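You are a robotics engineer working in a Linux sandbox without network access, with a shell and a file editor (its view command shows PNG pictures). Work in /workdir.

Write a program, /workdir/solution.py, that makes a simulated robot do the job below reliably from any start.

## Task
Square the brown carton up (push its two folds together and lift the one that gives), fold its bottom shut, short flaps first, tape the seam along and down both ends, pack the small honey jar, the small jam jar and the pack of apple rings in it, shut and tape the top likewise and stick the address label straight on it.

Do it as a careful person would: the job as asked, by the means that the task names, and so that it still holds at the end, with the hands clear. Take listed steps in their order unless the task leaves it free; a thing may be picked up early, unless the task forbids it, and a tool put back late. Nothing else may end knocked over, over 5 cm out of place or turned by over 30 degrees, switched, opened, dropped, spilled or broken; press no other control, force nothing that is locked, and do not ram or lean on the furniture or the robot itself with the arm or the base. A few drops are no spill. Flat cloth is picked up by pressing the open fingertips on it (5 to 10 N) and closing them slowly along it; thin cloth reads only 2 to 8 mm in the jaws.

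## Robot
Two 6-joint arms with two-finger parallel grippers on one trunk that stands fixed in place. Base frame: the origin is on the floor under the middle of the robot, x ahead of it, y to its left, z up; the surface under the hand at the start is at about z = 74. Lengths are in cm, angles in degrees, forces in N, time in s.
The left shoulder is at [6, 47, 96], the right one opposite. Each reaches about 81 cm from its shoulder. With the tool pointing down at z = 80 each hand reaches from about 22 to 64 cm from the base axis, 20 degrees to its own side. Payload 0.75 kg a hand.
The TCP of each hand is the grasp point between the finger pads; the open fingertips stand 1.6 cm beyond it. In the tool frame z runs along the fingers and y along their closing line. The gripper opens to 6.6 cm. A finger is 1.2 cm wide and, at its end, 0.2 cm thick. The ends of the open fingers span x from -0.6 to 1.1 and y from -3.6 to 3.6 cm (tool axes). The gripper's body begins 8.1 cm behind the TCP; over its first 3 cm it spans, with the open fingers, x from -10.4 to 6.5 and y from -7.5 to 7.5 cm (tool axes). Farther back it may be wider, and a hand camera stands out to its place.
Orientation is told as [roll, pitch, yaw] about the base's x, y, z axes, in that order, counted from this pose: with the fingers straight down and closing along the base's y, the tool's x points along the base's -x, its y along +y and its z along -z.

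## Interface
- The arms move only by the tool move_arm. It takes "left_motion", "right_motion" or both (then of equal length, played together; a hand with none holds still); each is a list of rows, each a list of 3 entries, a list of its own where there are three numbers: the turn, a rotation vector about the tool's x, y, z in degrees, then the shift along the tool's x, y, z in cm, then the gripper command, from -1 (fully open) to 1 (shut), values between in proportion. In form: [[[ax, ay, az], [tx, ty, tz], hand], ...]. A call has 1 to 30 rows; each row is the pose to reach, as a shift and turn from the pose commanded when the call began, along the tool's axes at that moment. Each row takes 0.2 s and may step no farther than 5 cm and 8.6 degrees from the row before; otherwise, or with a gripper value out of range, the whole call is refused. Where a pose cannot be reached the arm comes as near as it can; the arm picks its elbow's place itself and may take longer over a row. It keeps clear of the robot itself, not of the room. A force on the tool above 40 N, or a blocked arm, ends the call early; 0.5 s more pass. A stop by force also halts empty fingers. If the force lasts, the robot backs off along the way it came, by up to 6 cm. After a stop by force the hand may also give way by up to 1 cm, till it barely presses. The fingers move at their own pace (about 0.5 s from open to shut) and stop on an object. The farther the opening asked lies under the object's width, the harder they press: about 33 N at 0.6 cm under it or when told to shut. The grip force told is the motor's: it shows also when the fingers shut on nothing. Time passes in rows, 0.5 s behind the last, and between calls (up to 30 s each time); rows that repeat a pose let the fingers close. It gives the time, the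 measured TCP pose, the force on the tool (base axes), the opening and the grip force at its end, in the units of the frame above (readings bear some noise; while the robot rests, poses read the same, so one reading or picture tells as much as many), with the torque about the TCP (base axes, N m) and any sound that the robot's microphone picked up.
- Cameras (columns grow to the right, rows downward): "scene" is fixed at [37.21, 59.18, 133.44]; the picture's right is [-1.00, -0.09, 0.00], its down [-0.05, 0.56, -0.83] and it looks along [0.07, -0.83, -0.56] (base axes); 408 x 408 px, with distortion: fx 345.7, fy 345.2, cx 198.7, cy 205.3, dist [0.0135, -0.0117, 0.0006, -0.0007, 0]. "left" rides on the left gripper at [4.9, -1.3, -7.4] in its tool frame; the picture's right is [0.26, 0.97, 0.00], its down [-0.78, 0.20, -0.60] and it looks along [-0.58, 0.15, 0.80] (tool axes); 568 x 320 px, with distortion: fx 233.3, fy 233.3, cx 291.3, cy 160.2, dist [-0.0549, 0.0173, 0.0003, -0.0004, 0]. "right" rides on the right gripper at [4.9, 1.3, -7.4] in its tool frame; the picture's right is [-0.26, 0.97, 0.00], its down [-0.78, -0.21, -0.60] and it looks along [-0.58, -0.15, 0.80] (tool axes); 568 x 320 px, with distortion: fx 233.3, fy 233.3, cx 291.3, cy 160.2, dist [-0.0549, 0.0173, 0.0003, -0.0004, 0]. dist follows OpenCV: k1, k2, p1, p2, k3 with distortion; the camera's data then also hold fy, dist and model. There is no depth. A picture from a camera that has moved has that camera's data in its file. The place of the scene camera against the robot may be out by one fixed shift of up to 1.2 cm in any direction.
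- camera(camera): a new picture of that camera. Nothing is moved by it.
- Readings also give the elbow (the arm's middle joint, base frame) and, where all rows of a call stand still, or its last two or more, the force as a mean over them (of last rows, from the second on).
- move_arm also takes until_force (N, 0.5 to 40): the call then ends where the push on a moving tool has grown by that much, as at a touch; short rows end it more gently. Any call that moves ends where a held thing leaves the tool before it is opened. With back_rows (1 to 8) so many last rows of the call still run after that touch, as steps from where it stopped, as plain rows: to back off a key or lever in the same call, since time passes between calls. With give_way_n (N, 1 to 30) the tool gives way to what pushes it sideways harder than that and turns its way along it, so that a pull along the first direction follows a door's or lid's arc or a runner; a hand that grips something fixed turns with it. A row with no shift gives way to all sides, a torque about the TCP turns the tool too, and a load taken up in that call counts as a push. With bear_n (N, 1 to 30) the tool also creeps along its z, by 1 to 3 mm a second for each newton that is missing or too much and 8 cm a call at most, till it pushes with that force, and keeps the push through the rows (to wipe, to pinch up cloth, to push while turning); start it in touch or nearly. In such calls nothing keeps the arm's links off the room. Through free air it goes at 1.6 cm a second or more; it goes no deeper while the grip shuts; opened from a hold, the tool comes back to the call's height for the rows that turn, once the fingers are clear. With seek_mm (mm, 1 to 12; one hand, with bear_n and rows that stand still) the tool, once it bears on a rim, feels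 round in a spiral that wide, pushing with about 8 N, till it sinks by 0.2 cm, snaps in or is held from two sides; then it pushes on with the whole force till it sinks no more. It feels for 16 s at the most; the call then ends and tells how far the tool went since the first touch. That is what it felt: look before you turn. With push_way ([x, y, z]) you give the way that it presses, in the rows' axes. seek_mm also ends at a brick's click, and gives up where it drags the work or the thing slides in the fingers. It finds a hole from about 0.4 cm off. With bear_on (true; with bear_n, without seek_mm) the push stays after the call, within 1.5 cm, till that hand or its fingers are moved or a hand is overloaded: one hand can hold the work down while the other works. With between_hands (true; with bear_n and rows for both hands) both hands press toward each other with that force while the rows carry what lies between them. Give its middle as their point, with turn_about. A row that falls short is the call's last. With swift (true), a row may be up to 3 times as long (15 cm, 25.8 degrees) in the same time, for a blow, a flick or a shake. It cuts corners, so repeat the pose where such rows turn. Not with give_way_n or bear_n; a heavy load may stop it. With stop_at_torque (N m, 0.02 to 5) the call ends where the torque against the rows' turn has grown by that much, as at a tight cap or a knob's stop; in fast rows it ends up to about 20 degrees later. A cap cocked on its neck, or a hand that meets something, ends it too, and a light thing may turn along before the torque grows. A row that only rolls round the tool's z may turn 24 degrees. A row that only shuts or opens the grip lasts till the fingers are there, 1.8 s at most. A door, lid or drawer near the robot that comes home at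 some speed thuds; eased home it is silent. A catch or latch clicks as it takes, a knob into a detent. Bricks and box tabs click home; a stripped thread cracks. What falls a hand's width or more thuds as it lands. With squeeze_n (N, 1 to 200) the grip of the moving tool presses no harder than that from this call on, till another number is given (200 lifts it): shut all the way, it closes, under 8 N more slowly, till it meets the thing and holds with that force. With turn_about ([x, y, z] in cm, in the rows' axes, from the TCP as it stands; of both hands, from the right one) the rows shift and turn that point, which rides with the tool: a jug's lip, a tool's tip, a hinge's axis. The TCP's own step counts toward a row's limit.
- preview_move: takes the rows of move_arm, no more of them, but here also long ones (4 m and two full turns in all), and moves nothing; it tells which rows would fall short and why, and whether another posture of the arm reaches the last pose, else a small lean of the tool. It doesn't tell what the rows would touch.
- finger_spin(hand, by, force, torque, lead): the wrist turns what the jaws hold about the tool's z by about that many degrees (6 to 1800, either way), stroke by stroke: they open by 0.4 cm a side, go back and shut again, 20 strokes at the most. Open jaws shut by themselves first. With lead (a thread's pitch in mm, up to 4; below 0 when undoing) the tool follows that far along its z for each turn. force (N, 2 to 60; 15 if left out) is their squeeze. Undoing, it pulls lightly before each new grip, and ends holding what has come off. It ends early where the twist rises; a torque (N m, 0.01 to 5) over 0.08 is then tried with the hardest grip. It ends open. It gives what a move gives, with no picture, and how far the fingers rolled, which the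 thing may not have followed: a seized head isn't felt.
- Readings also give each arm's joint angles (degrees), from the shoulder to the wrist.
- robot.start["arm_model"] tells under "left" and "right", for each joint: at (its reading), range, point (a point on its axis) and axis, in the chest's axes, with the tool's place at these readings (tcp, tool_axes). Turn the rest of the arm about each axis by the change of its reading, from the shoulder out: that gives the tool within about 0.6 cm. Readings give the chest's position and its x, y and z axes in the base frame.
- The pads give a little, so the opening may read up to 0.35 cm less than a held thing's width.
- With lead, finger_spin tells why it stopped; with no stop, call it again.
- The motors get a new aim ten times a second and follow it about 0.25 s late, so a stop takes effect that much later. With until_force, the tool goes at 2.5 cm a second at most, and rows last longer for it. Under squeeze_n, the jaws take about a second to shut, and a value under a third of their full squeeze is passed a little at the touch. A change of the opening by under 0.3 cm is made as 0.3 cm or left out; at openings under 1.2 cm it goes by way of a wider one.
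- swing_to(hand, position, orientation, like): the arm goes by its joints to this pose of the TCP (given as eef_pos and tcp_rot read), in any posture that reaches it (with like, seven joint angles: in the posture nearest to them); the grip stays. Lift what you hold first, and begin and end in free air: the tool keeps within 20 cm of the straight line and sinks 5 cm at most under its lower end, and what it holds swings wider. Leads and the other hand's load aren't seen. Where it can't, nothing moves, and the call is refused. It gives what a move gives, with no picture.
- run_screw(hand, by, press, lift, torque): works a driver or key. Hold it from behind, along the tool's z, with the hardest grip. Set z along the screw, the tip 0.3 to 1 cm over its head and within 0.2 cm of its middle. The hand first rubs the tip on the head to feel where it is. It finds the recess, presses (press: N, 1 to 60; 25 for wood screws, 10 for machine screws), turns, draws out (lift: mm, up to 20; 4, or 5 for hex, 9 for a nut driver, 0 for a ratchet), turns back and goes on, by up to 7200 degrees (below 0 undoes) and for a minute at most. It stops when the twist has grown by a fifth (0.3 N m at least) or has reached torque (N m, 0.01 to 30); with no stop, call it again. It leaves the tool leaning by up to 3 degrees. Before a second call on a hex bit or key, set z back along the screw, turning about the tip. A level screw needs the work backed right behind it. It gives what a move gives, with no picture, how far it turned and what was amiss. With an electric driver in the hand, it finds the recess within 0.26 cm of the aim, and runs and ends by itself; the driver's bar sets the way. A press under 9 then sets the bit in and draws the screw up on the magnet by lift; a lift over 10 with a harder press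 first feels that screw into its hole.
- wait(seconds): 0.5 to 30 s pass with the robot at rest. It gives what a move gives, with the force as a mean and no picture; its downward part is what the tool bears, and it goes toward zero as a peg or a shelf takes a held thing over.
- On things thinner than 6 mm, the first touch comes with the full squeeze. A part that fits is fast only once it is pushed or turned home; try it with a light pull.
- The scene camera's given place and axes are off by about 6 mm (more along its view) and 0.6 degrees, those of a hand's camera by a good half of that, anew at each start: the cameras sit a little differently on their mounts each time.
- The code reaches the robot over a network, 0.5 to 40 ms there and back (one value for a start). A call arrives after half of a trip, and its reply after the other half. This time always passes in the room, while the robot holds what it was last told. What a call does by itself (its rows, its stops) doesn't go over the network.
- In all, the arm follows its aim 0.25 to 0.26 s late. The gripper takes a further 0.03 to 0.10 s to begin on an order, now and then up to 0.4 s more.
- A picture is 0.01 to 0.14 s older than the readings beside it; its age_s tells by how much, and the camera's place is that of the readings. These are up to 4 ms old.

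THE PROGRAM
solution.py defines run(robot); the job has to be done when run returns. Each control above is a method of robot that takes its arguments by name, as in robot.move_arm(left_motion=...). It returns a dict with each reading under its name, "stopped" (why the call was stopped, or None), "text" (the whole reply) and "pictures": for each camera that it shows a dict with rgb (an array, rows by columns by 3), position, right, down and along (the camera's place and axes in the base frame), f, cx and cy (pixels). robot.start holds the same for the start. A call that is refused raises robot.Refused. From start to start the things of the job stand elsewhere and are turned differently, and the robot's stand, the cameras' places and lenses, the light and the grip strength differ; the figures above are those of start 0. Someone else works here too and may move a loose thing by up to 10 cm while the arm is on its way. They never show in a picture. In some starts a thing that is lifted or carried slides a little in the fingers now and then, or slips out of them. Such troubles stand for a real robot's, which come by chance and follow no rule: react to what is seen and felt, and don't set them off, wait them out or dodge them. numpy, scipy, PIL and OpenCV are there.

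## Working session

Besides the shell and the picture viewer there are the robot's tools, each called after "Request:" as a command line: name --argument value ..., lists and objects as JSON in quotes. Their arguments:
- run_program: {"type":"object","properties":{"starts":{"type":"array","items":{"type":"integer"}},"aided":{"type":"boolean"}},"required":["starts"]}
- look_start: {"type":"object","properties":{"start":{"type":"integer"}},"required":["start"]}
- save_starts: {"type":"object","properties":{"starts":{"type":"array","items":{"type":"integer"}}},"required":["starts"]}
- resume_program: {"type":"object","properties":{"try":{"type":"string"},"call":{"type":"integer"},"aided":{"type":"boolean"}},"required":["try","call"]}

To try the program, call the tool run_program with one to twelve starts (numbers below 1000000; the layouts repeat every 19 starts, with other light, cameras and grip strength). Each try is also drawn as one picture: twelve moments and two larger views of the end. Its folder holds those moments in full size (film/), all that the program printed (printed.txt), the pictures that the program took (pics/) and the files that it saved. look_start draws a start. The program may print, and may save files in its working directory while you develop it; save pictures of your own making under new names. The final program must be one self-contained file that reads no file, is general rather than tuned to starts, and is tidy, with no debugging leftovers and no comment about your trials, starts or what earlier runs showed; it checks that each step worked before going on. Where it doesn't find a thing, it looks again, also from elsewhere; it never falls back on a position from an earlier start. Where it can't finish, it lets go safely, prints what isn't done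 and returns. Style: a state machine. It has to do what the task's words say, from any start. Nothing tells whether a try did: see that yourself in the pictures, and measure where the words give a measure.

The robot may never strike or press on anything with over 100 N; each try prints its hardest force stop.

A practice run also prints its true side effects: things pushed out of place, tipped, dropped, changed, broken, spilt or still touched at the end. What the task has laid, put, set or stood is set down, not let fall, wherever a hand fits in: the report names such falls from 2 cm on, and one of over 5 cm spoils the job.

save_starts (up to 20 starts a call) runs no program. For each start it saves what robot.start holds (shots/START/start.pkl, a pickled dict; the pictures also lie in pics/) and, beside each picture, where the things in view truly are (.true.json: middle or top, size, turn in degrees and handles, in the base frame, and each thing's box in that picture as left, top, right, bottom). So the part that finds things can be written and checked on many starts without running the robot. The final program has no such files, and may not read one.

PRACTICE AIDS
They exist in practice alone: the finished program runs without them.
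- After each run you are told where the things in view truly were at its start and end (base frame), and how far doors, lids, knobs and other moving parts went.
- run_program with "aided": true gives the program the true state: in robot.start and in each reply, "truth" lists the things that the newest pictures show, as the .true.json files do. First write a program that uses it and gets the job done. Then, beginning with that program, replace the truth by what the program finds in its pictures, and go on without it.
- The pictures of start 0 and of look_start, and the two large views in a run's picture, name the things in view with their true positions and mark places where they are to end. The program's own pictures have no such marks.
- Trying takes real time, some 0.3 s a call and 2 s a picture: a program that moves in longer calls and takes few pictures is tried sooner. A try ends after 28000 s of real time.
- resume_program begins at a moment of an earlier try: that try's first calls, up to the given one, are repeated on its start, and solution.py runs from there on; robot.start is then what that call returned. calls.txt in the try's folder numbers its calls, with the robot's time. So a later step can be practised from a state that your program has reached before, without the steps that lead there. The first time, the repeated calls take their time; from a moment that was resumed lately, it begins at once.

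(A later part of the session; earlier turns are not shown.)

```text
truly, at the start (base frame, cm): brown carton middle [50.0, -8.1, 74.2], turned -93.0 degrees; small honey jar middle [30.9, 12.2, 78.2], turned 116.0 degrees; brown carton inside top [45.8, -7.8, 81.3], turned -93.0 degrees; small jam jar middle [37.4, 15.3, 78.2], turned 116.0 degrees; pack of apple rings middle [44.1, 18.5, 78.3], turned 116.0 degrees; address label middle [56.6, 13.9, 81.5], turned -65.0 degrees; farm goods board middle [37.4, 15.3, 74.4], turned 116.0 degrees; brown carton front bottom flap middle [41.7, -7.6, 74.2], turned to 0.0 degrees (shut 90.0, open 0.0); brown carton left bottom flap middle [42.2, -4.6, 74.8], turned to 0.0 degrees (shut 90.0, open 0.0); brown carton back bottom flap middle [40.8, -21.5, 75.1], turned to 0.0 degrees (shut 90.0, open 0.0); brown carton right bottom flap middle [41.0, -24.6, 74.4], turned to -0.0 degrees (shut 90.0, open 0.0); label feeder middle [59.7, 15.4, 77.7], turned -65.0 degrees; brown carton left wall middle [50.2, -5.0, 74.8], turned to 2.0 degrees (shut 90.0, open 0.0); brown carton back wall middle [49.2, -22.0, 75.1], turned to 178.0 degrees (shut 90.0, open 0.0); brown carton left top flap middle [58.2, -5.5, 74.8], turned to 0.0 degrees (shut 90.0, open 0.0); brown carton front top flap middle [58.4, -8.5, 74.2], turned to 0.0 degrees (shut 90.0, open 0.0)
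truly, at the end (base frame, cm): brown carton middle [45.0, -13.4, 79.0], turned -49.0 degrees; address label middle [42.0, -16.1, 84.0], turned -139.0 degrees; brown carton right top flap middle [43.9, -23.2, 83.4], turned to 90.0 degrees (shut 90.0, open 0.0); red tape gun middle [44.7, -43.4, 76.9], turned 17.0 degrees; brown carton back top flap middle [36.9, -20.5, 83.8], turned to 90.2 degrees (shut 90.0, open 0.0); brown carton right wall middle [46.2, -25.9, 79.0], turned to 89.6 degrees (shut 90.0, open 0.0); farm goods board middle [37.4, 15.3, 74.4], turned 116.0 degrees; brown carton back wall middle [34.2, -22.9, 79.0], turned to 90.4 degrees (shut 90.0, open 0.0); brown carton front top flap middle [42.3, -15.8, 83.8], turned to 90.3 degrees (shut 90.0, open 0.0); label feeder middle [59.7, 15.4, 77.7], turned -65.0 degrees; brown carton left top flap middle [35.2, -13.1, 83.4], turned to 90.0 degrees (shut 90.0, open 0.0); brown carton left wall middle [32.9, -10.5, 79.0], turned to 89.6 degrees (shut 90.0, open 0.0)
truly, parts that move: brown carton front bottom flap turns from 90 (shut) to 0 (open) degrees: 0 at the start, 0 to 90.4 on the way, 90.2 at the end; brown carton left bottom flap turns from 90 (shut) to 0 (open) degrees: 0 at the start, -0.1 to 100.5 on the way, 89.8 at the end; brown carton back bottom flap turns from 90 (shut) to 0 (open) degrees: 0 at the start, -1.5 to 90.3 on the way, 90 at the end; brown carton right bottom flap turns from 90 (shut) to 0 (open) degrees: -0 at the start, -0 to 104.4 on the way, 89.7 at the end; brown carton left wall turns from 90 (shut) to 0 (open) degrees: 2 at the start, 2 to 135 on the way, 89.6 at the end; brown carton back wall turns from 90 (shut) to 0 (open) degrees: 178 at the start, 45 to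 178 on the way, 90.4 at the end; brown carton left top flap turns from 90 (shut) to 0 (open) degrees: 0 at the start, -0.8 to 100.8 on the way, 90 at the end; brown carton front top flap turns from 90 (shut) to 0 (open) degrees: 0 at the start, -1.2 to 90.3 on the way, 90.3 at the end

start 23: the program ran to its end; ended at 1527 s after 986 calls; force stops 2, the hardest at 45 N; side effects: none; picture: runs/069_start23/film.png
truly, at the start (base frame, cm): small honey jar middle [41.3, 23.2, 78.2], turned 1.0 degrees; brown carton inside top [41.8, -6.4, 81.3], turned -80.0 degrees; small jam jar middle [41.4, 15.9, 78.2], turned 1.0 degrees; pack of apple rings middle [41.5, 8.5, 78.3], turned 1.0 degrees; address label middle [52.6, 16.1, 81.5], turned -87.0 degrees; farm goods board middle [41.4, 15.9, 74.4], turned 1.0 degrees; brown carton left bottom flap middle [37.6, -4.1, 74.8], turned to 0.0 degrees (shut 90.0, open 0.0); brown carton front bottom flap middle [37.7, -7.1, 74.2], turned to 0.0 degrees (shut 90.0, open 0.0); label feeder middle [56.1, 16.3, 77.7], turned -87.0 degrees; brown carton back bottom flap middle [40.0, -20.9, 75.1], turned to 0.0 degrees (shut 90.0, open 0.0); brown carton left wall middle [45.5, -2.8, 74.8], turned to 2.0 degrees (shut 90.0, open 0.0); brown carton right bottom flap middle [40.9, -23.8, 74.4], turned to -0.0 degrees (shut 90.0, open 0.0); brown carton back wall middle [48.3, -19.5, 75.1], turned to 178.0 degrees (shut 90.0, open 0.0); brown carton left top flap middle [53.3, -1.4, 74.8], turned to 0.0 degrees (shut 90.0, open 0.0); brown carton front top flap middle [54.2, -4.3, 74.2], turned to 0.0 degrees (shut 90.0, open 0.0); brown carton back top flap middle [56.6, -18.1, 75.1], turned to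 0.0 degrees (shut 90.0, open 0.0)
truly, at the end (base frame, cm): brown carton middle [44.3, -13.1, 79.0], turned -51.0 degrees; address label middle [41.2, -15.5, 84.0], turned -139.0 degrees; farm goods board middle [41.4, 15.9, 74.4], turned 1.0 degrees; label feeder middle [56.1, 16.3, 77.7], turned -87.0 degrees; brown carton left top flap middle [34.6, -12.5, 83.4], turned to 89.9 degrees (shut 90.0, open 0.0); brown carton front top flap middle [41.5, -15.4, 83.8], turned to 90.3 degrees (shut 90.0, open 0.0); brown carton left wall middle [32.3, -9.8, 79.0], turned to 89.7 degrees (shut 90.0, open 0.0); brown carton back top flap middle [36.0, -20.0, 83.8], turned to 90.2 degrees (shut 90.0, open 0.0); brown carton right top flap middle [42.9, -22.8, 83.4], turned to 89.9 degrees (shut 90.0, open 0.0); red tape gun middle [42.5, -37.6, 76.9], turned 19.0 degrees; brown carton right wall middle [45.2, -25.6, 79.0], turned to 89.7 degrees (shut 90.0, open 0.0); carton leaflet middle [76.7, -2.6, 87.3], turned -89.0 degrees
truly, parts that move: brown carton left bottom flap turns from 90 (shut) to 0 (open) degrees: 0 at the start, -0.1 to 102.5 on the way, 89.7 at the end; brown carton front bottom flap turns from 90 (shut) to 0 (open) degrees: 0 at the start, -0.3 to 90.4 on the way, 90.1 at the end; brown carton back bottom flap turns from 90 (shut) to 0 (open) degrees: 0 at the start, -2.1 to 90.4 on the way, 90 at the end; brown carton left wall turns from 90 (shut) to 0 (open) degrees: 2 at the start, 2 to 135 on the way, 89.7 at the end; brown carton right bottom flap turns from 90 (shut) to 0 (open) degrees: -0 at the start, -0.2 to 104.4 on the way, 89.8 at the end; brown carton back wall turns from 90 (shut) to 0 (open) degrees: 178 at the start, 45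 to 178 on the way, 90.3 at the end; brown carton left top flap turns from 90 (shut) to 0 (open) degrees: 0 at the start, -1.1 to 101.5 on the way, 89.9 at the end; brown carton front top flap turns from 90 (shut) to 0 (open) degrees: 0 at the start, -1 to 90.4 on the way, 90.3 at the end

start 6: the program ran to its end; ended at 1263 s after 850 calls; force stops 0; side effects: none; picture: runs/069_start6/film.png
truly, at the start (base frame, cm): brown carton middle [45.3, -9.0, 74.2], turned -98.0 degrees; small honey jar middle [30.5, 24.0, 78.2], turned 7.0 degrees; brown carton inside top [41.1, -8.5, 81.3], turned -98.0 degrees; small jam jar middle [31.4, 16.7, 78.2], turned 7.0 degrees; pack of apple rings middle [32.3, 9.4, 78.3], turned 7.0 degrees; address label middle [57.7, 14.6, 81.5], turned -74.0 degrees; brown carton back bottom flap middle [35.1, -21.8, 75.1], turned to 0.0 degrees (shut 90.0, open 0.0); brown carton back wall middle [43.4, -22.9, 75.1], turned to 178.0 degrees (shut 90.0, open 0.0); brown carton front bottom flap middle [37.0, -7.9, 74.2], turned to 0.0 degrees (shut 90.0, open 0.0); brown carton left bottom flap middle [37.8, -5.0, 74.8], turned to 0.0 degrees (shut 90.0, open 0.0); brown carton left wall middle [45.7, -6.0, 74.8], turned to 2.0 degrees (shut 90.0, open 0.0); brown carton back top flap middle [51.7, -24.0, 75.1], turned to 0.0 degrees (shut 90.0, open 0.0); brown carton front top flap middle [53.6, -10.1, 74.2], turned to 0.0 degrees (shut 90.0, open 0.0); brown carton left top flap middle [53.6, -7.1, 74.8], turned to 0.0 degrees (shut 90.0, open 0.0); farm goods board middle [31.4, 16.7, 74.4], turned 7.0 degrees; red tape gun middle [43.6, -43.8, 76.9], turned 6.0 degrees
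truly, at the end (base frame, cm): brown carton middle [44.8, -12.6, 79.0], turned -48.0 degrees; address label middle [41.8, -15.3, 84.0], turned -137.0 degrees; brown carton right top flap middle [44.0, -22.4, 83.4], turned to 90.0 degrees (shut 90.0, open 0.0); red tape gun middle [45.0, -42.9, 76.9], turned 12.0 degrees; brown carton back top flap middle [36.9, -20.0, 83.8], turned to 90.2 degrees (shut 90.0, open 0.0); brown carton right wall middle [46.4, -25.0, 79.0], turned to 89.5 degrees (shut 90.0, open 0.0); brown carton back wall middle [34.2, -22.4, 79.0], turned to 90.5 degrees (shut 90.0, open 0.0); brown carton front top flap middle [42.2, -15.0, 83.8], turned to 90.3 degrees (shut 90.0, open 0.0); brown carton left top flap middle [35.1, -12.6, 83.4], turned to 89.9 degrees (shut 90.0, open 0.0); brown carton left wall middle [32.7, -9.9, 79.0], turned to 89.5 degrees (shut 90.0, open 0.0); label feeder middle [61.0, 15.5, 77.7], turned -74.0 degrees
truly, parts that move: brown carton back bottom flap turns from 90 (shut) to 0 (open) degrees: 0 at the start, -2.1 to 90.3 on the way, 90 at the end; brown carton back wall turns from 90 (shut) to 0 (open) degrees: 178 at the start, 45 to 178 on the way, 90.5 at the end; brown carton front bottom flap turns from 90 (shut) to 0 (open) degrees: 0 at the start, 0 to 90.4 on the way, 90.2 at the end; brown carton left bottom flap turns from 90 (shut) to 0 (open) degrees: 0 at the start, -0.2 to 100.2 on the way, 89.7 at the end; brown carton left wall turns from 90 (shut) to 0 (open) degrees: 2 at the start, 2 to 135 on the way, 89.5 at the end; brown carton back top flap turns from 90 (shut) to 0 (open) degrees: 0 at the start, -0.2 to 90.4 on the way, 90.2 at the end; brown carton front top flap turns from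 90 (shut) to 0 (open) degrees: 0 at the start, -0.9 to 90.4 on the way, 90.3 at the end; brown carton left top flap turns from 90 (shut) to 0 (open) degrees: 0 at the start, -0.9 to 98.1 on the way, 89.9 at the end

start 28: the program ran to its end; ended at 921 s after 661 calls; force stops 0; side effects: none; picture: runs/069_start28/film.png
truly, at the start (base frame, cm): brown carton middle [44.7, -21.6, 74.2], turned -103.0 degrees; small honey jar middle [46.3, 4.3, 78.2], turned -87.0 degrees; brown carton inside top [40.6, -20.7, 81.3], turned -103.0 degrees; small jam jar middle [39.0, 3.9, 78.2], turned -87.0 degrees; pack of apple rings middle [31.7, 3.6, 78.3], turned -87.0 degrees; address label middle [57.9, 2.1, 81.5], turned -116.0 degrees; farm goods board middle [39.0, 3.9, 74.4], turned -87.0 degrees; brown carton left bottom flap middle [37.6, -16.9, 74.8], turned to 0.0 degrees (shut 90.0, open 0.0); brown carton back bottom flap middle [33.5, -33.4, 75.1], turned to 0.0 degrees (shut 90.0, open 0.0); brown carton back wall middle [41.7, -35.2, 75.1], turned to 178.0 degrees (shut 90.0, open 0.0); label feeder middle [61.1, 0.5, 77.7], turned -116.0 degrees; brown carton front bottom flap middle [36.5, -19.7, 74.2], turned to 0.0 degrees (shut 90.0, open 0.0); brown carton left wall middle [45.4, -18.7, 74.8], turned to 2.0 degrees (shut 90.0, open 0.0); brown carton back top flap middle [49.8, -37.1, 75.1], turned to 0.0 degrees (shut 90.0, open 0.0); brown carton front top flap middle [52.9, -23.4, 74.2], turned to 0.0 degrees (shut 90.0, open 0.0); brown carton left top flap middle [53.2, -20.4, 74.8], turned to 0.0 degrees (shut 90.0, open 0.0)
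truly, at the end (base frame, cm): brown carton middle [44.4, -12.8, 79.0], turned -51.0 degrees; small honey jar middle [30.8, -5.6, 77.4], turned -84.0 degrees; small jam jar middle [39.0, 4.0, 78.2], turned -87.0 degrees; pack of apple rings middle [31.4, 4.4, 78.3], turned -90.0 degrees; address label middle [57.9, 2.1, 81.5], turned -116.0 degrees; brown carton right top flap middle [45.2, -25.3, 87.0], turned to 0.0 degrees (shut 90.0, open 0.0); brown carton back top flap middle [33.2, -21.8, 87.4], turned to 0.5 degrees (shut 90.0, open 0.0); brown carton right wall middle [45.2, -25.3, 79.0], turned to 89.7 degrees (shut 90.0, open 0.0); red tape gun middle [45.8, -53.3, 76.9], turned -2.0 degrees; brown carton front top flap middle [44.4, -12.8, 87.4], turned to -0.3 degrees (shut 90.0, open 0.0); brown carton back wall middle [33.2, -21.9, 79.0], turned to 90.3 degrees (shut 90.0, open 0.0); brown carton right bottom flap middle [42.9, -22.5, 74.6], turned to 89.9 degrees (shut 90.0, open 0.0); farm goods board middle [39.0, 4.0, 74.4], turned -87.0 degrees; brown carton left top flap middle [32.4, -9.4, 87.0], turned to -0.0 degrees (shut 90.0, open 0.0); brown carton back bottom flap middle [36.0, -19.6, 74.2], turned to 90.2 degrees (shut 90.0, open 0.0); brown carton front bottom flap middle [41.6, -15.1, 74.2], turned to 90.2 degrees (shut 90.0, open 0.0)
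truly, parts that move: brown carton left bottom flap turns from 90 (shut) to 0 (open) degrees: 0 at the start, -0.1 to 103.1 on the way, 89.9 at the end; brown carton back bottom flap turns from 90 (shut) to 0 (open) degrees: 0 at the start, -2 to 90.4 on the way, 90.2 at the end; brown carton back wall turns from 90 (shut) to 0 (open) degrees: 178 at the start, 45 to 178 on the way, 90.3 at the end; brown carton front bottom flap turns from 90 (shut) to 0 (open) degrees: 0 at the start, 0 to 90.4 on the way, 90.2 at the end; brown carton left wall turns from 90 (shut) to 0 (open) degrees: 2 at the start, 2 to 135 on the way, 89.7 at the end; brown carton back top flap turns from 90 (shut) to 0 (open) degrees: 0 at the start, -0.6 to 3.2 on the way, 0.5 at the end; brown carton front top flap turns from 90 (shut) to 0 (open) degrees: 0 at the start, -1.2 to 1.4 on the way, -0.3 at the end; brown carton left top flap turns from 90 (shut) to 0 (open) degrees: 0 at the start, 0 to 0 on the way, -0 at the end

start 29: the program ran to its end; ended at 1010 s after 812 calls; force stops 0; side effects: none; picture: runs/069_start29/film.png
truly, at the start (base frame, cm): brown carton middle [51.5, -4.3, 74.2], turned -94.0 degrees; small honey jar middle [37.1, 23.2, 78.2], turned -23.0 degrees; brown carton inside top [47.3, -4.1, 81.3], turned -94.0 degrees; small jam jar middle [34.2, 16.5, 78.2], turned -23.0 degrees; pack of apple rings middle [31.3, 9.7, 78.3], turned -23.0 degrees; address label middle [53.9, 15.6, 81.5], turned -79.0 degrees; brown carton front bottom flap middle [43.1, -3.8, 74.2], turned to 0.0 degrees (shut 90.0, open 0.0); brown carton back bottom flap middle [42.3, -17.8, 75.1], turned to 0.0 degrees (shut 90.0, open 0.0); brown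 carton left bottom flap middle [43.7, -0.8, 74.8], turned to 0.0 degrees (shut 90.0, open 0.0); farm goods board middle [34.2, 16.5, 74.4], turned -23.0 degrees; brown carton left wall middle [51.7, -1.3, 74.8], turned to 2.0 degrees (shut 90.0, open 0.0); brown carton back wall middle [50.6, -18.3, 75.1], turned to 178.0 degrees (shut 90.0, open 0.0); label feeder middle [57.3, 16.3, 77.7], turned -79.0 degrees; brown carton left top flap middle [59.7, -1.8, 74.8], turned to 0.0 degrees (shut 90.0, open 0.0); brown carton front top flap middle [59.9, -4.8, 74.2], turned to 0.0 degrees (shut 90.0, open 0.0); brown carton back top flap middle [59.0, -18.8, 75.1], turned to 0.0 degrees (shut 90.0, open 0.0)
truly, at the end (base frame, cm): brown carton middle [44.3, -11.9, 79.0], turned -50.0 degrees; small honey jar middle [30.7, 2.8, 77.4], turned -68.0 degrees; brown carton inside top [38.8, -16.5, 74.8], turned -50.0 degrees; small jam jar middle [34.2, 16.5, 78.2], turned -23.0 degrees; pack of apple rings middle [31.3, 9.7, 78.3], turned -23.0 degrees; address label middle [53.9, 15.6, 81.5], turned -79.0 degrees; brown carton right top flap middle [45.3, -24.4, 87.0], turned to -0.0 degrees (shut 90.0, open 0.0); brown carton back top flap middle [33.3, -21.2, 87.4], turned to -0.0 degrees (shut 90.0, open 0.0); red tape gun middle [43.3, -37.4, 76.9], turned 10.0 degrees; brown carton right wall middle [45.3, -24.4, 79.0], turned to 89.7 degrees (shut 90.0, open 0.0); brown carton front top flap middle [44.3, -11.9, 87.4], turned to 0.4 degrees (shut 90.0, open 0.0); brown carton back wall middle [33.3, -21.2, 79.0], turned to 90.3 degrees (shut 90.0, open 0.0); brown carton right bottom flap middle [43.0, -21.6, 74.6], turned to 89.9 degrees (shut 90.0, open 0.0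); brown carton left top flap middle [32.2, -8.7, 87.0], turned to 0.0 degrees (shut 90.0, open 0.0); brown carton back bottom flap middle [36.0, -18.9, 74.2], turned to 90.2 degrees (shut 90.0, open 0.0); brown carton front bottom flap middle [41.5, -14.2, 74.2], turned to 90.2 degrees (shut 90.0, open 0.0)
truly, parts that move: brown carton front bottom flap turns from 90 (shut) to 0 (open) degrees: 0 at the start, 0 to 90.4 on the way, 90.2 at the end; brown carton back bottom flap turns from 90 (shut) to 0 (open) degrees: 0 at the start, -1.5 to 90.3 on the way, 90.2 at the end; brown carton left bottom flap turns from 90 (shut) to 0 (open) degrees: 0 at the start, -0.1 to 104.3 on the way, 89.9 at the end; brown carton left wall turns from 90 (shut) to 0 (open) degrees: 2 at the start, 2 to 135 on the way, 89.7 at the end; brown carton back wall turns from 90 (shut) to 0 (open) degrees: 178 at the start, 45 to 178 on the way, 90.3 at the end; brown carton left top flap turns from 90 (shut) to 0 (open) degrees: 0 at the start, 0 to 0 on the way, 0 at the end; brown carton front top flap turns from 90 (shut) to 0 (open) degrees: 0 at the start, -0.9 to 1.8 on the way, 0.4 at the end; brown carton back top flap turns from 90 (shut) to 0 (open) degrees: 0 at the start, -0.3 to 2.6 on the way, -0 at the end

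start 30: the program ran to its end; ended at 1156 s after 733 calls; force stops 0; side effects: none; picture: runs/069_start30/film.png
truly, at the start (base frame, cm): small honey jar middle [44.8, 21.6, 78.2], turned -119.0 degrees; brown carton inside top [46.0, -0.1, 81.3], turned -99.0 degrees; small jam jar middle [38.4, 25.1, 78.2], turned -119.0 degrees; pack of apple rings middle [31.9, 28.6, 78.3], turned -119.0 degrees; address label middle [57.1, 20.6, 81.5], turned -75.0 degrees; brown carton back bottom flap middle [39.8, -13.3, 75.1], turned to 0.0 degrees (shut 90.0, open 0.0); brown carton front bottom flap middle [41.9, 0.6, 74.2], turned to 0.0 degrees (shut 90.0, open 0.0); brown carton left bottom flap middle [42.7, 3.5, 74.8], turned to 0.0 degrees (shut 90.0, open 0.0); brown carton back wall middle [48.1, -14.5, 75.1], turned to 178.0 degrees (shut 90.0, open 0.0); brown carton left wall middle [50.6, 2.3, 74.8], turned to 2.0 degrees (shut 90.0, open 0.0); farm goods board middle [38.4, 25.1, 74.4], turned -119.0 degrees; brown carton back top flap middle [56.4, -15.8, 75.1], turned to 0.0 degrees (shut 90.0, open 0.0); brown carton front top flap middle [58.5, -1.9, 74.2], turned to 0.0 degrees (shut 90.0, open 0.0); brown carton left top flap middle [58.5, 1.1, 74.8], turned to 0.0 degrees (shut 90.0, open 0.0); red tape gun middle [46.5, -35.2, 76.9], turned 15.0 degrees; label feeder middle [60.5, 21.5, 77.7], turned -75.0 degrees
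truly, at the end (base frame, cm): brown carton middle [45.4, -12.4, 79.0], turned -49.0 degrees; address label middle [42.4, -14.9, 84.0], turned -140.0 degrees; farm goods board middle [38.4, 25.1, 74.4], turned -119.0 degrees; label feeder middle [60.5, 21.5, 77.7], turned -75.0 degrees; brown carton left top flap middle [35.7, -12.1, 83.4], turned to 90.0 degrees (shut 90.0, open 0.0); brown carton front top flap middle [42.8, -14.7, 83.8], turned to 90.3 degrees (shut 90.0, open 0.0); brown carton left wall middle [33.4, -9.4, 79.0], turned to 89.6 degrees (shut 90.0, open 0.0); brown carton right top flap middle [44.4, -22.1, 83.4], turned to 90.0 degrees (shut 90.0, open 0.0); red tape gun middle [46.5, -35.0, 76.9], turned 21.0 degrees; brown carton right wall middle [46.7, -24.8, 79.0], turned to 89.6 degrees (shut 90.0, open 0.0); brown carton back top flap middle [37.3, -19.5, 83.8], turned to 90.2 degrees (shut 90.0, open 0.0); brown carton back wall middle [34.6, -21.9, 79.0], turned to 90.4 degrees (shut 90.0, open 0.0)
truly, parts that move: brown carton back bottom flap turns from 90 (shut) to 0 (open) degrees: 0 at the start, -1.5 to 90.3 on the way, 90.1 at the end; brown carton front bottom flap turns from 90 (shut) to 0 (open) degrees: 0 at the start, -0.7 to 90.4 on the way, 90 at the end; brown carton left bottom flap turns from 90 (shut) to 0 (open) degrees: 0 at the start, -0.2 to 109.1 on the way, 89.7 at the end; brown carton back wall turns from 90 (shut) to 0 (open) degrees: 178 at the start, 45 to 178 on the way, 90.4 at the end; brown carton left wall turns from 90 (shut) to 0 (open) degrees: 2 at the start, 2 to 135 on the way, 89.6 at the end; brown carton back top flap turns from 90 (shut) to 0 (open) degrees: 0 at the start, -0.1 to 90.4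 on the way, 90.2 at the end; brown carton front top flap turns from 90 (shut) to 0 (open) degrees: 0 at the start, -0.7 to 90.4 on the way, 90.3 at the end; brown carton left top flap turns from 90 (shut) to 0 (open) degrees: 0 at the start, -3.2 to 102 on the way, 90 at the end

start 32: the program ran to its end; ended at 1956 s after 998 calls; force stops 0; side effects: none; picture: runs/069_start32/film.png
truly, at the start (base frame, cm): brown carton middle [44.7, -8.0, 74.2], turned -107.0 degrees; small honey jar middle [31.6, 25.7, 78.2], turned 45.0 degrees; brown carton inside top [40.7, -6.8, 81.3], turned -107.0 degrees; small jam jar middle [36.8, 20.5, 78.2], turned 45.0 degrees; pack of apple rings middle [42.0, 15.3, 78.3], turned 45.0 degrees; address label middle [57.9, 17.6, 81.5], turned -91.0 degrees; brown carton left bottom flap middle [37.9, -2.8, 74.8], turned to 0.0 degrees (shut 90.0, open 0.0); brown carton front bottom flap middle [36.7, -5.5, 74.2], turned to 0.0 degrees (shut 90.0, open 0.0); brown carton left wall middle [45.6, -5.1, 74.8], turned to 2.0 degrees (shut 90.0, open 0.0); brown carton back bottom flap middle [32.6, -18.9, 75.1], turned to 0.0 degrees (shut 90.0, open 0.0); brown carton back wall middle [40.6, -21.4, 75.1], turned to 178.0 degrees (shut 90.0, open 0.0); brown carton left top flap middle [53.2, -7.5, 74.8], turned to 0.0 degrees (shut 90.0, open 0.0); brown carton front top flap middle [52.7, -10.5, 74.2], turned to 0.0 degrees (shut 90.0, open 0.0); brown carton back top flap middle [48.6, -23.8, 75.1], turned to 0.0 degrees (shut 90.0, open 0.0); farm goods board middle [36.8, 20.5, 74.4], turned 45.0 degrees; label feeder middle [61.4, 17.5, 77.7], turned -91.0 degrees
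truly, at the end (base frame, cm): brown carton middle [44.7, -8.0, 74.2], turned -107.0 degrees; small honey jar middle [31.6, 25.7, 78.2], turned 45.0 degrees; brown carton inside top [40.7, -6.8, 81.3], turned -107.0 degrees; small jam jar middle [36.8, 20.5, 78.2], turned 45.0 degrees; pack of apple rings middle [42.0, 15.3, 78.3], turned 45.0 degrees; address label middle [57.9, 17.6, 81.5], turned -91.0 degrees; red tape gun middle [45.8, -41.6, 76.9], turned 18.0 degrees; farm goods board middle [36.8, 20.5, 74.4], turned 45.0 degrees; label feeder middle [61.4, 17.5, 77.7], turned -91.0 degrees; brown carton left bottom flap middle [37.9, -2.8, 74.8], turned to 0.0 degrees (shut 90.0, open 0.0); brown carton left wall middle [45.6, -5.1, 74.8], turned to 2.0 degrees (shut 90.0, open 0.0); brown carton back top flap middle [48.6, -23.8, 75.1], turned to 0.0 degrees (shut 90.0, open 0.0); brown carton front bottom flap middle [36.7, -5.5, 74.2], turned to 0.0 degrees (shut 90.0, open 0.0); brown carton right wall middle [39.7, -24.3, 74.4], turned to 2.0 degrees (shut 90.0, open 0.0); brown carton back wall middle [40.6, -21.4, 75.1], turned to 178.0 degrees (shut 90.0, open 0.0); brown carton left top flap middle [53.2, -7.5, 74.8], turned to 0.0 degrees (shut 90.0, open 0.0)
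truly, parts that move: brown carton left bottom flap turns from 90 (shut) to 0 (open) degrees: 0 at the start, 0 to 0 on the way, 0 at the end; brown carton front bottom flap turns from 90 (shut) to 0 (open) degrees: 0 at the start, 0 to 0 on the way, 0 at the end; brown carton left wall turns from 90 (shut) to 0 (open) degrees: 2 at the start, 2 to 2 on the way, 2 at the end; brown carton back bottom flap turns from 90 (shut) to 0 (open) degrees: 0 at the start, 0 to 0 on the way, 0 at the end; brown carton back wall turns from 90 (shut) to 0 (open) degrees: 178 at the start, 178 to 178 on the way, 178 at the end; brown carton left top flap turns from 90 (shut) to 0 (open) degrees: 0 at the start, 0 to 0 on the way, 0 at the end; brown carton front top flap turns from 90 (shut) to 0 (open) degrees: 0 at the start, 0 to 0 on the way, 0 at the end; brown carton back top flap turns from 90 (shut) to 0 (open) degrees: 0 at the start, 0 to 0 on the way, 0 at the end

start 35: the program ran to its end; ended at 1238 s after 830 calls; force stops 0; side effects: none; picture: runs/069_start35/film.png
truly, at the start (base frame, cm): brown carton middle [45.5, -17.1, 74.2], turned -91.0 degrees; small honey jar middle [36.3, 13.1, 78.2], turned -11.0 degrees; brown carton inside top [41.3, -17.1, 81.3], turned -91.0 degrees; small jam jar middle [34.9, 5.9, 78.2], turned -11.0 degrees; pack of apple rings middle [33.4, -1.3, 78.3], turned -11.0 degrees; address label middle [49.5, 7.3, 81.5], turned -78.0 degrees; brown carton left bottom flap middle [37.6, -14.0, 74.8], turned to 0.0 degrees (shut 90.0, open 0.0); brown carton front bottom flap middle [37.2, -17.0, 74.2], turned to 0.0 degrees (shut 90.0, open 0.0); farm goods board middle [34.9, 5.9, 74.4], turned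 -11.0 degrees; brown carton left wall middle [45.6, -14.1, 74.8], turned to 2.0 degrees (shut 90.0, open 0.0); brown carton back bottom flap middle [37.0, -31.0, 75.1], turned to 0.0 degrees (shut 90.0, open 0.0); brown carton back wall middle [45.3, -31.1, 75.1], turned to 178.0 degrees (shut 90.0, open 0.0); label feeder middle [52.9, 8.0, 77.7], turned -78.0 degrees; brown carton left top flap middle [53.6, -14.2, 74.8], turned to 0.0 degrees (shut 90.0, open 0.0); brown carton front top flap middle [53.9, -17.3, 74.2], turned to 0.0 degrees (shut 90.0, open 0.0); brown carton back top flap middle [53.7, -31.2, 75.1], turned to 0.0 degrees (shut 90.0, open 0.0)
truly, at the end (base frame, cm): brown carton middle [42.4, -14.8, 79.0], turned -46.0 degrees; address label middle [39.6, -17.5, 84.0], turned -136.0 degrees; brown carton right top flap middle [41.9, -24.6, 83.4], turned to 90.0 degrees (shut 90.0, open 0.0); brown carton back top flap middle [34.8, -22.4, 83.8], turned to 90.2 degrees (shut 90.0, open 0.0); brown carton right wall middle [44.5, -27.1, 79.0], turned to 89.5 degrees (shut 90.0, open 0.0); brown carton front top flap middle [39.9, -17.3, 83.8], turned to 90.3 degrees (shut 90.0, open 0.0); brown carton back wall middle [32.2, -24.9, 79.0], turned to 90.5 degrees (shut 90.0, open 0.0); red tape gun middle [44.1, -53.6, 76.9], turned 16.0 degrees; brown carton left top flap middle [32.7, -15.1, 83.4], turned to 90.0 degrees (shut 90.0, open 0.0); brown carton left wall middle [30.2, -12.6, 79.0], turned to 89.5 degrees (shut 90.0, open 0.0)
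truly, parts that move: brown carton left bottom flap turns from 90 (shut) to 0 (open) degrees: 0 at the start, 0 to 105.9 on the way, 89.7 at the end; brown carton front bottom flap turns from 90 (shut) to 0 (open) degrees: 0 at the start, -0.7 to 90.3 on the way, 90.2 at the end; brown carton left wall turns from 90 (shut) to 0 (open) degrees: 2 at the start, 2 to 135 on the way, 89.5 at the end; brown carton back bottom flap turns from 90 (shut) to 0 (open) degrees: 0 at the start, -1.9 to 90.3 on the way, 90.2 at the end; brown carton back wall turns from 90 (shut) to 0 (open) degrees: 178 at the start, 45 to 178 on the way, 90.5 at the end; brown carton left top flap turns from 90 (shut) to 0 (open) degrees: 0 at the start, -1.7 to 101.2 on the way, 90 at the end; brown carton front top flap turns from 90 (shut) to 0 (open) degrees: 0 at the start, -1.1 to 90.3 on the way, 90.3 at the end; brown carton back top flap turns from 90 (shut) to 0 (open) degrees: 0 at the start, -0.7 to 90.4 on the way, 90.2 at the end

start 17: the program ran to its end; ended at 1193 s after 769 calls; force stops 0; side effects: none; picture: runs/069_start17/film.png
truly, at the start (base frame, cm): brown carton middle [49.9, -20.8, 74.2], turned -85.0 degrees; small honey jar middle [44.7, 1.9, 78.2], turned -174.0 degrees; brown carton inside top [45.7, -21.2, 81.3], turned -85.0 degrees; small jam jar middle [44.0, 9.2, 78.2], turned -174.0 degrees; pack of apple rings middle [43.3, 16.6, 78.3], turned -174.0 degrees; address label middle [60.8, 9.0, 81.5], turned -95.0 degrees; farm goods board middle [44.0, 9.2, 74.4], turned -174.0 degrees; brown carton left bottom flap middle [41.7, -18.6, 74.8], turned to 0.0 degrees (shut 90.0, open 0.0); brown carton front bottom flap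 middle [41.6, -21.6, 74.2], turned to 0.0 degrees (shut 90.0, open 0.0); label feeder middle [64.3, 8.7, 77.7], turned -95.0 degrees; brown carton left wall middle [49.6, -17.8, 74.8], turned to 2.0 degrees (shut 90.0, open 0.0); brown carton back bottom flap middle [42.9, -35.5, 75.1], turned to 0.0 degrees (shut 90.0, open 0.0); brown carton right bottom flap middle [43.5, -38.5, 74.4], turned to -0.0 degrees (shut 90.0, open 0.0); brown carton back wall middle [51.2, -34.8, 75.1], turned to 178.0 degrees (shut 90.0, open 0.0); brown carton left top flap middle [57.6, -17.1, 74.8], turned to 0.0 degrees (shut 90.0, open 0.0); brown carton front top flap middle [58.2, -20.0, 74.2], turned to 0.0 degrees (shut 90.0, open 0.0)
truly, at the end (base frame, cm): brown carton middle [45.1, -13.1, 79.0], turned -50.0 degrees; address label middle [42.1, -15.6, 84.0], turned -137.0 degrees; farm goods board middle [44.0, 9.2, 74.4], turned -174.0 degrees; brown carton left top flap middle [35.4, -12.7, 83.4], turned to 90.0 degrees (shut 90.0, open 0.0); label feeder middle [64.3, 8.7, 77.7], turned -95.0 degrees; brown carton front top flap middle [42.4, -15.4, 83.8], turned to 90.3 degrees (shut 90.0, open 0.0); brown carton left wall middle [33.1, -10.0, 79.0], turned to 89.6 degrees (shut 90.0, open 0.0); brown carton right top flap middle [44.0, -22.8, 83.4], turned to 90.0 degrees (shut 90.0, open 0.0); brown carton back top flap middle [37.0, -20.1, 83.8], turned to 90.2 degrees (shut 90.0, open 0.0); brown carton right wall middle [46.3, -25.5, 79.0], turned to 89.6 degrees (shut 90.0, open 0.0); brown carton back wall middle [34.3, -22.4, 79.0], turned to 90.4 degrees (shut 90.0, open 0.0)
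truly, parts that move: brown carton left bottom flap turns from 90 (shut) to 0 (open) degrees: 0 at the start, 0 to 102.9 on the way, 89.7 at the end; brown carton front bottom flap turns from 90 (shut) to 0 (open) degrees: 0 at the start, -0.8 to 90.4 on the way, 90 at the end; brown carton left wall turns from 90 (shut) to 0 (open) degrees: 2 at the start, 2 to 135 on the way, 89.6 at the end; brown carton back bottom flap turns from 90 (shut) to 0 (open) degrees: 0 at the start, -2 to 90.4 on the way, 90 at the end; brown carton right bottom flap turns from 90 (shut) to 0 (open) degrees: -0 at the start, -1.3 to 105 on the way, 89.8 at the end; brown carton back wall turns from 90 (shut) to 0 (open) degrees: 178 at the start, 45 to 178 on the way, 90.4 at the end; brown carton left top flap turns from 90 (shut) to 0 (open) degrees: 0 at the start, -1.2 to 103.9 on the way, 90 at the end; brown carton front top flap turns from 90 (shut) to 0 (open) degrees: 0 at the start, -1.3 to 90.3 on the way, 90.3 at the end
```

```bash
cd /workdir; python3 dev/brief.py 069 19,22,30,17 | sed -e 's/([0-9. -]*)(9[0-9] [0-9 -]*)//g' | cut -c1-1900
```

```text
== 17 (L17) 38m 69 survey off(-0.2 0.1 -0.0) | take_stock | 110(50.4 -27.7 -84.7 2.0) | align | 124(43.8 -23.1 -59.4 2.0) | align | 138(43.4 -23.2 -58.5 2.0) | align | 152(43.4 -23.2 -58.4 2.0) | align | 166(43.4 -23.2 -58.4 2.0) | align | 180(43.4 -23.2 -55.1 2.0) | align | 193 square cf124/129(-0.0 0.2 0.2 -7.9) cf121/117(-0.1 0.3 0.2 -4.2) | overbend | 210(47.0 -28.4 -55.3 91.2) | stand_up | 232(37.8 -14.9 -50.5)(106 -0 -1 0 0) | fold_short | 252 | turn_round | 270 | fold_short | 289 | fold_far_long | 311 | fold_near_long | 330 | 341 press_shut true | take_gun | moved 354 red tape gun (48 -52 77) (59 -40 101) 131.0 90 | 372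 tape ..r.r..r.rrr....rrr.rr.r..r..s. | return_gun | 395 check_tape (45 47 69 65 63 61 60 68 59 61 55 57 43 40) true | 400 | turn_over | moved 417 red tape gun (59 -40 101) (49 -52 77) 7.0 0 | 421 | turn_round | 439 | hand_over | moved 454 small honey jar (45 2 78) (32 1 77) -130.0 0 | 458 | moved 469 small honey jar (32 1 77) (39 -14 97) -75.0 0 | put_in | moved 479 small honey jar (39 -14 97) (39 -11 78) -75.0 0 | 483 | hand_over | moved 498 small jam jar (44 9 78) (34 1 77) -114.0 0 | 502 | moved 513 small jam jar (34 1 77) (37 -16 97) 174.0 0 | put_in | moved 523 small jam jar (37 -16 97) (36 -15 78) 175.0 0 | 527 | hand_over | moved 541 pack of apple rings (43 17 78) (34 3 78) -70.0 0 | 545 | moved 556 pack of apple rings (34 3 78) (41 -18 97) -148.0 1 | put_in | moved 566 pack of apple rings (41 -18 97) (42 -19 78) -147.0 0 | 570 | fold_short | 589 | fold_short | 608 | fold_far_long | 631 | fold_near_long | 650 | 661 press_shut true | take_gun | moved 674 red tape gun (49 -52 77) (58 -40 94) 129.0 90 | 692 tape ..r.r..r.rrrr....rrrr.rr..r.rsr..s. | return_gun | moved 711 red tape gun (58 -40 94) (48 -52 77) 8.0 0 | 712 check_tape (28 36 64 66 65 61 60 61 59 60 60 57 30 24) true | 717 | take_label | moved 742 address label (61 9 82) (42 -15 
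== 19 (L0) 35m 72 survey off(0.4 0.5 0.7) | take_stock | 111(46.6 -17.9 -119.4 2.0) | align | 125(51.3 -16.8 -73.5 2.0) | align | 137 square cf198/209(-0.2 0.5 -0.3 -7.6) cf149/180(0.0 0.5 -1.1 -4.6) | overbend | 152(53.1 -23.4 -73.5 91.3) | stand_up | 176 | fold_short | 196 | fold_short | 216 | fold_far_long | 239 | fold_near_long | 256 | @press_shut:1699 | >> press_shut: the flaps do not lie flat | 267 press_shut true ERR(-0.0 -0.1 -0.6 0.1)(-0 -45 -6 -45 -6) | 276 | 287 press_shut true | take_gun | moved 300 red tape gun (44 -48 77) (55 -40 101) 122.0 91 | 318 tape ..r.r...rrrr....rrr.rr..r.r.s.. | return_gun | moved 331 red tape gun (55 -40 101) (44 -48 77) 8.0 0 | 339 check_tape (65 67 61 58 60 59 57 59 59 58 58 56 38 33) true | 344 | turn_over | 365 | turn_round | 383 | hand_over | moved 398 small honey jar (46 13 78) (32 1 77) 21.0 0 | 402 | moved 413 small honey jar (32 1 77) (39 -14 97) 75.0 1 | put_in | moved 422 small honey jar (39 -14 97) (39 -12 78) 74.0 0 | 426 | hand_over | moved 441 small jam jar (39 12 78) (34 1 77) 21.0 0 | 445 | moved 456 small jam jar (34 1 77) (37 -16 96) -51.0 0 | put_in | moved 466 small jam jar (37 -16 96) (36 -15 78) -51.0 0 | 470 | hand_over | moved 486 pack of apple rings (32 11 78) (32 2 78) -12.0 0 | 490 | moved 501 pack of apple rings (32 2 78) (41 -19 97) 32.0 1 | put_in | moved 511 pack of apple rings (41 -19 97) (42 -20 78) 32.0 0 | 515 | fold_short | 534 | fold_short | 552 | fold_far_long | 574 | fold_near_long | 591 | 602 press_shut true | take_gun | moved 615 red tape gun (44 -48 77) (57 -40 94) 128.0 90 | 633 tape ..r.r...rrrr....rrrr.rr..r.rsr.r.s. | return_gun | moved 646 red tape gun (57 -40 94) (44 -48 77) 5.0 0 | 654 check_tape (33 37 62 57 57 57 57 58 57 55 55 54 31 26) true | 659 | take_label | moved 684 address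 label (58 11 82) (42 -16 91) -141.0 30 | 705 stick_label true | moved 706 address label (42 -16 9
== 22 (L3) 36m 71 survey off(0.1 0.4 0.6) | take_stock | 112(49.7 -14.6 -92.8 2.0) | align | 127(41.7 -13.6 -47.7 2.0) | align | 142 square cf145/163(-0.1 0.0 -0.0 -5.6) | overbend | 158(51.5 -24.5 -47.9 91.2) | stand_up | 183 | fold_short | 203 | fold_short | 223 | fold_far_long | 246 | fold_near_long | 263 | 274 press_shut true | take_gun | moved 287 red tape gun (44 -44 77) (57 -41 101) 126.0 91 | 305 tape ..r.r...rrr....rrrr.rr..r.r.s.. | return_gun | moved 319 red tape gun (57 -41 101) (45 -44 77) 17.0 0 | 327 check_tape (46 53 59 58 60 58 57 58 57 56 57 54 35 27) true | 332 | !! 339 turn_over:1849 row 7 (left hand): the arm was blocked (hand on something outside); the commanded pose is now the measured one | !! 340 turn_over:1849 row 5 (left hand): the arm was blocked (hand on something outside); the commanded pose is now the measured one | turn_over | 354 | turn_round | 372 | hand_over | moved 386 small honey jar (31 12 78) (32 1 77) 116.0 0 | 390 LOST honey | take_stock | 410 | moved 421 small honey jar (32 1 77) (39 -14 96) 172.0 1 | put_in | moved 431 small honey jar (39 -14 96) (39 -11 78) 173.0 0 | 435 | hand_over | moved 451 small jam jar (37 15 78) (34 1 77) 115.0 0 | 455 | moved 466 small jam jar (34 1 77) (37 -17 96) 43.0 1 | put_in | moved 476 small jam jar (37 -17 96) (36 -16 78) 43.0 12 | 480 | hand_over | moved 495 pack of apple rings (44 18 78) (34 2 78) -71.0 0 | 499 | moved 510 pack of apple rings (34 2 78) (41 -18 96) -147.0 1 | put_in | moved 520 pack of apple rings (40 -18 96) (42 -20 78) -146.0 0 | 524 | fold_short | 543 | fold_short | 561 | fold_far_long | 583 | fold_near_long | 600 | 611 press_shut true | take_gun | moved 624 red tape gun (45 -44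 77) (58 -40 94) 129.0 90 | 642 tape ..r.r...rrrr....rrrr.rr..r.rsr..s. | return_gun | moved 654 red tape gun (58 -40 94) (45 -43 77) 17.0 0 | 662 check_tape (25 27 62 60 61 58 56 61 58 57 53 57 35
== 30 (L11) 36m 74 survey off(-0.2 -0.3 -0.2) | take_stock | 121(48.9 -7.9 -98.8 2.0) | align | clear_gun | moved 133 red tape gun (46 -35 77) (46 -49 77) 22.0 0 | 137(48.9 -7.9 -98.8 2.0) | align | 153(47.9 -14.1 -71.7 2.0) | align | 166 square cf85/81(0.1 0.1 -0.8 -8.4) cf105/110(0.4 0.3 -1.0 -6.3) | overbend | 181(50.0 -20.6 -71.6 91.3) | stand_up | 204 | fold_short | 224 | fold_short | 243 | fold_far_long | 266 | fold_near_long | 285 | 296 press_shut true | take_gun | moved 309 red tape gun (46 -49 77) (56 -43 101) 119.0 91 | 327 tape ..r.r...rrrr....rrr.rr..r.r..s. | return_gun | moved 348 red tape gun (56 -43 101) (47 -35 77) 16.0 0 | 350 check_tape (68 72 66 63 64 61 61 60 59 58 60 59 69 66) true | 355 | !! 363 turn_over:1849 row 8 (left hand): the arm was blocked (hand on something outside); the commanded pose is now the measured one | !! 364 turn_over:1849 row 6 (left hand): the arm was blocked (hand on something outside); the commanded pose is now the measured one | turn_over | 379 | turn_round | 397 | hand_over | moved 412 small honey jar (45 22 78) (33 1 77) -89.0 0 | 416 | moved 427 small honey jar (33 1 77) (39 -13 96) -33.0 1 | put_in | moved 437 small honey jar (39 -13 96) (40 -10 78) -33.0 0 | 441 | hand_over | moved 456 small jam jar (38 25 78) (34 1 77) -103.0 0 | 460 | moved 471 small jam jar (34 1 77) (37 -16 96) -175.0 1 | put_in | moved 481 small jam jar (37 -16 96) (36 -14 78) -175.0 0 | 485 | hand_over | moved 501 pack of apple rings (32 29 78) (34 3 78) 150.0 0 | 505 | moved 516 pack of apple rings (34 3 78) (41 -18 96) -147.0 1 | put_in | moved 526 pack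 of apple rings (41 -18 96) (43 -19 78) -147.0 0 | 530 | fold_short | 549 | fold_short | 568 | fold_far_long | 591 | fold_near_long | 610 | 621 press_shut true | take_gun | moved 634 red tape gun (47 -35 77) (58 -39 94) 128.0 91 | 652 tape ..r.r...rrr....rrrr.rr..r.rsr.r.s. | return_gun | move
```

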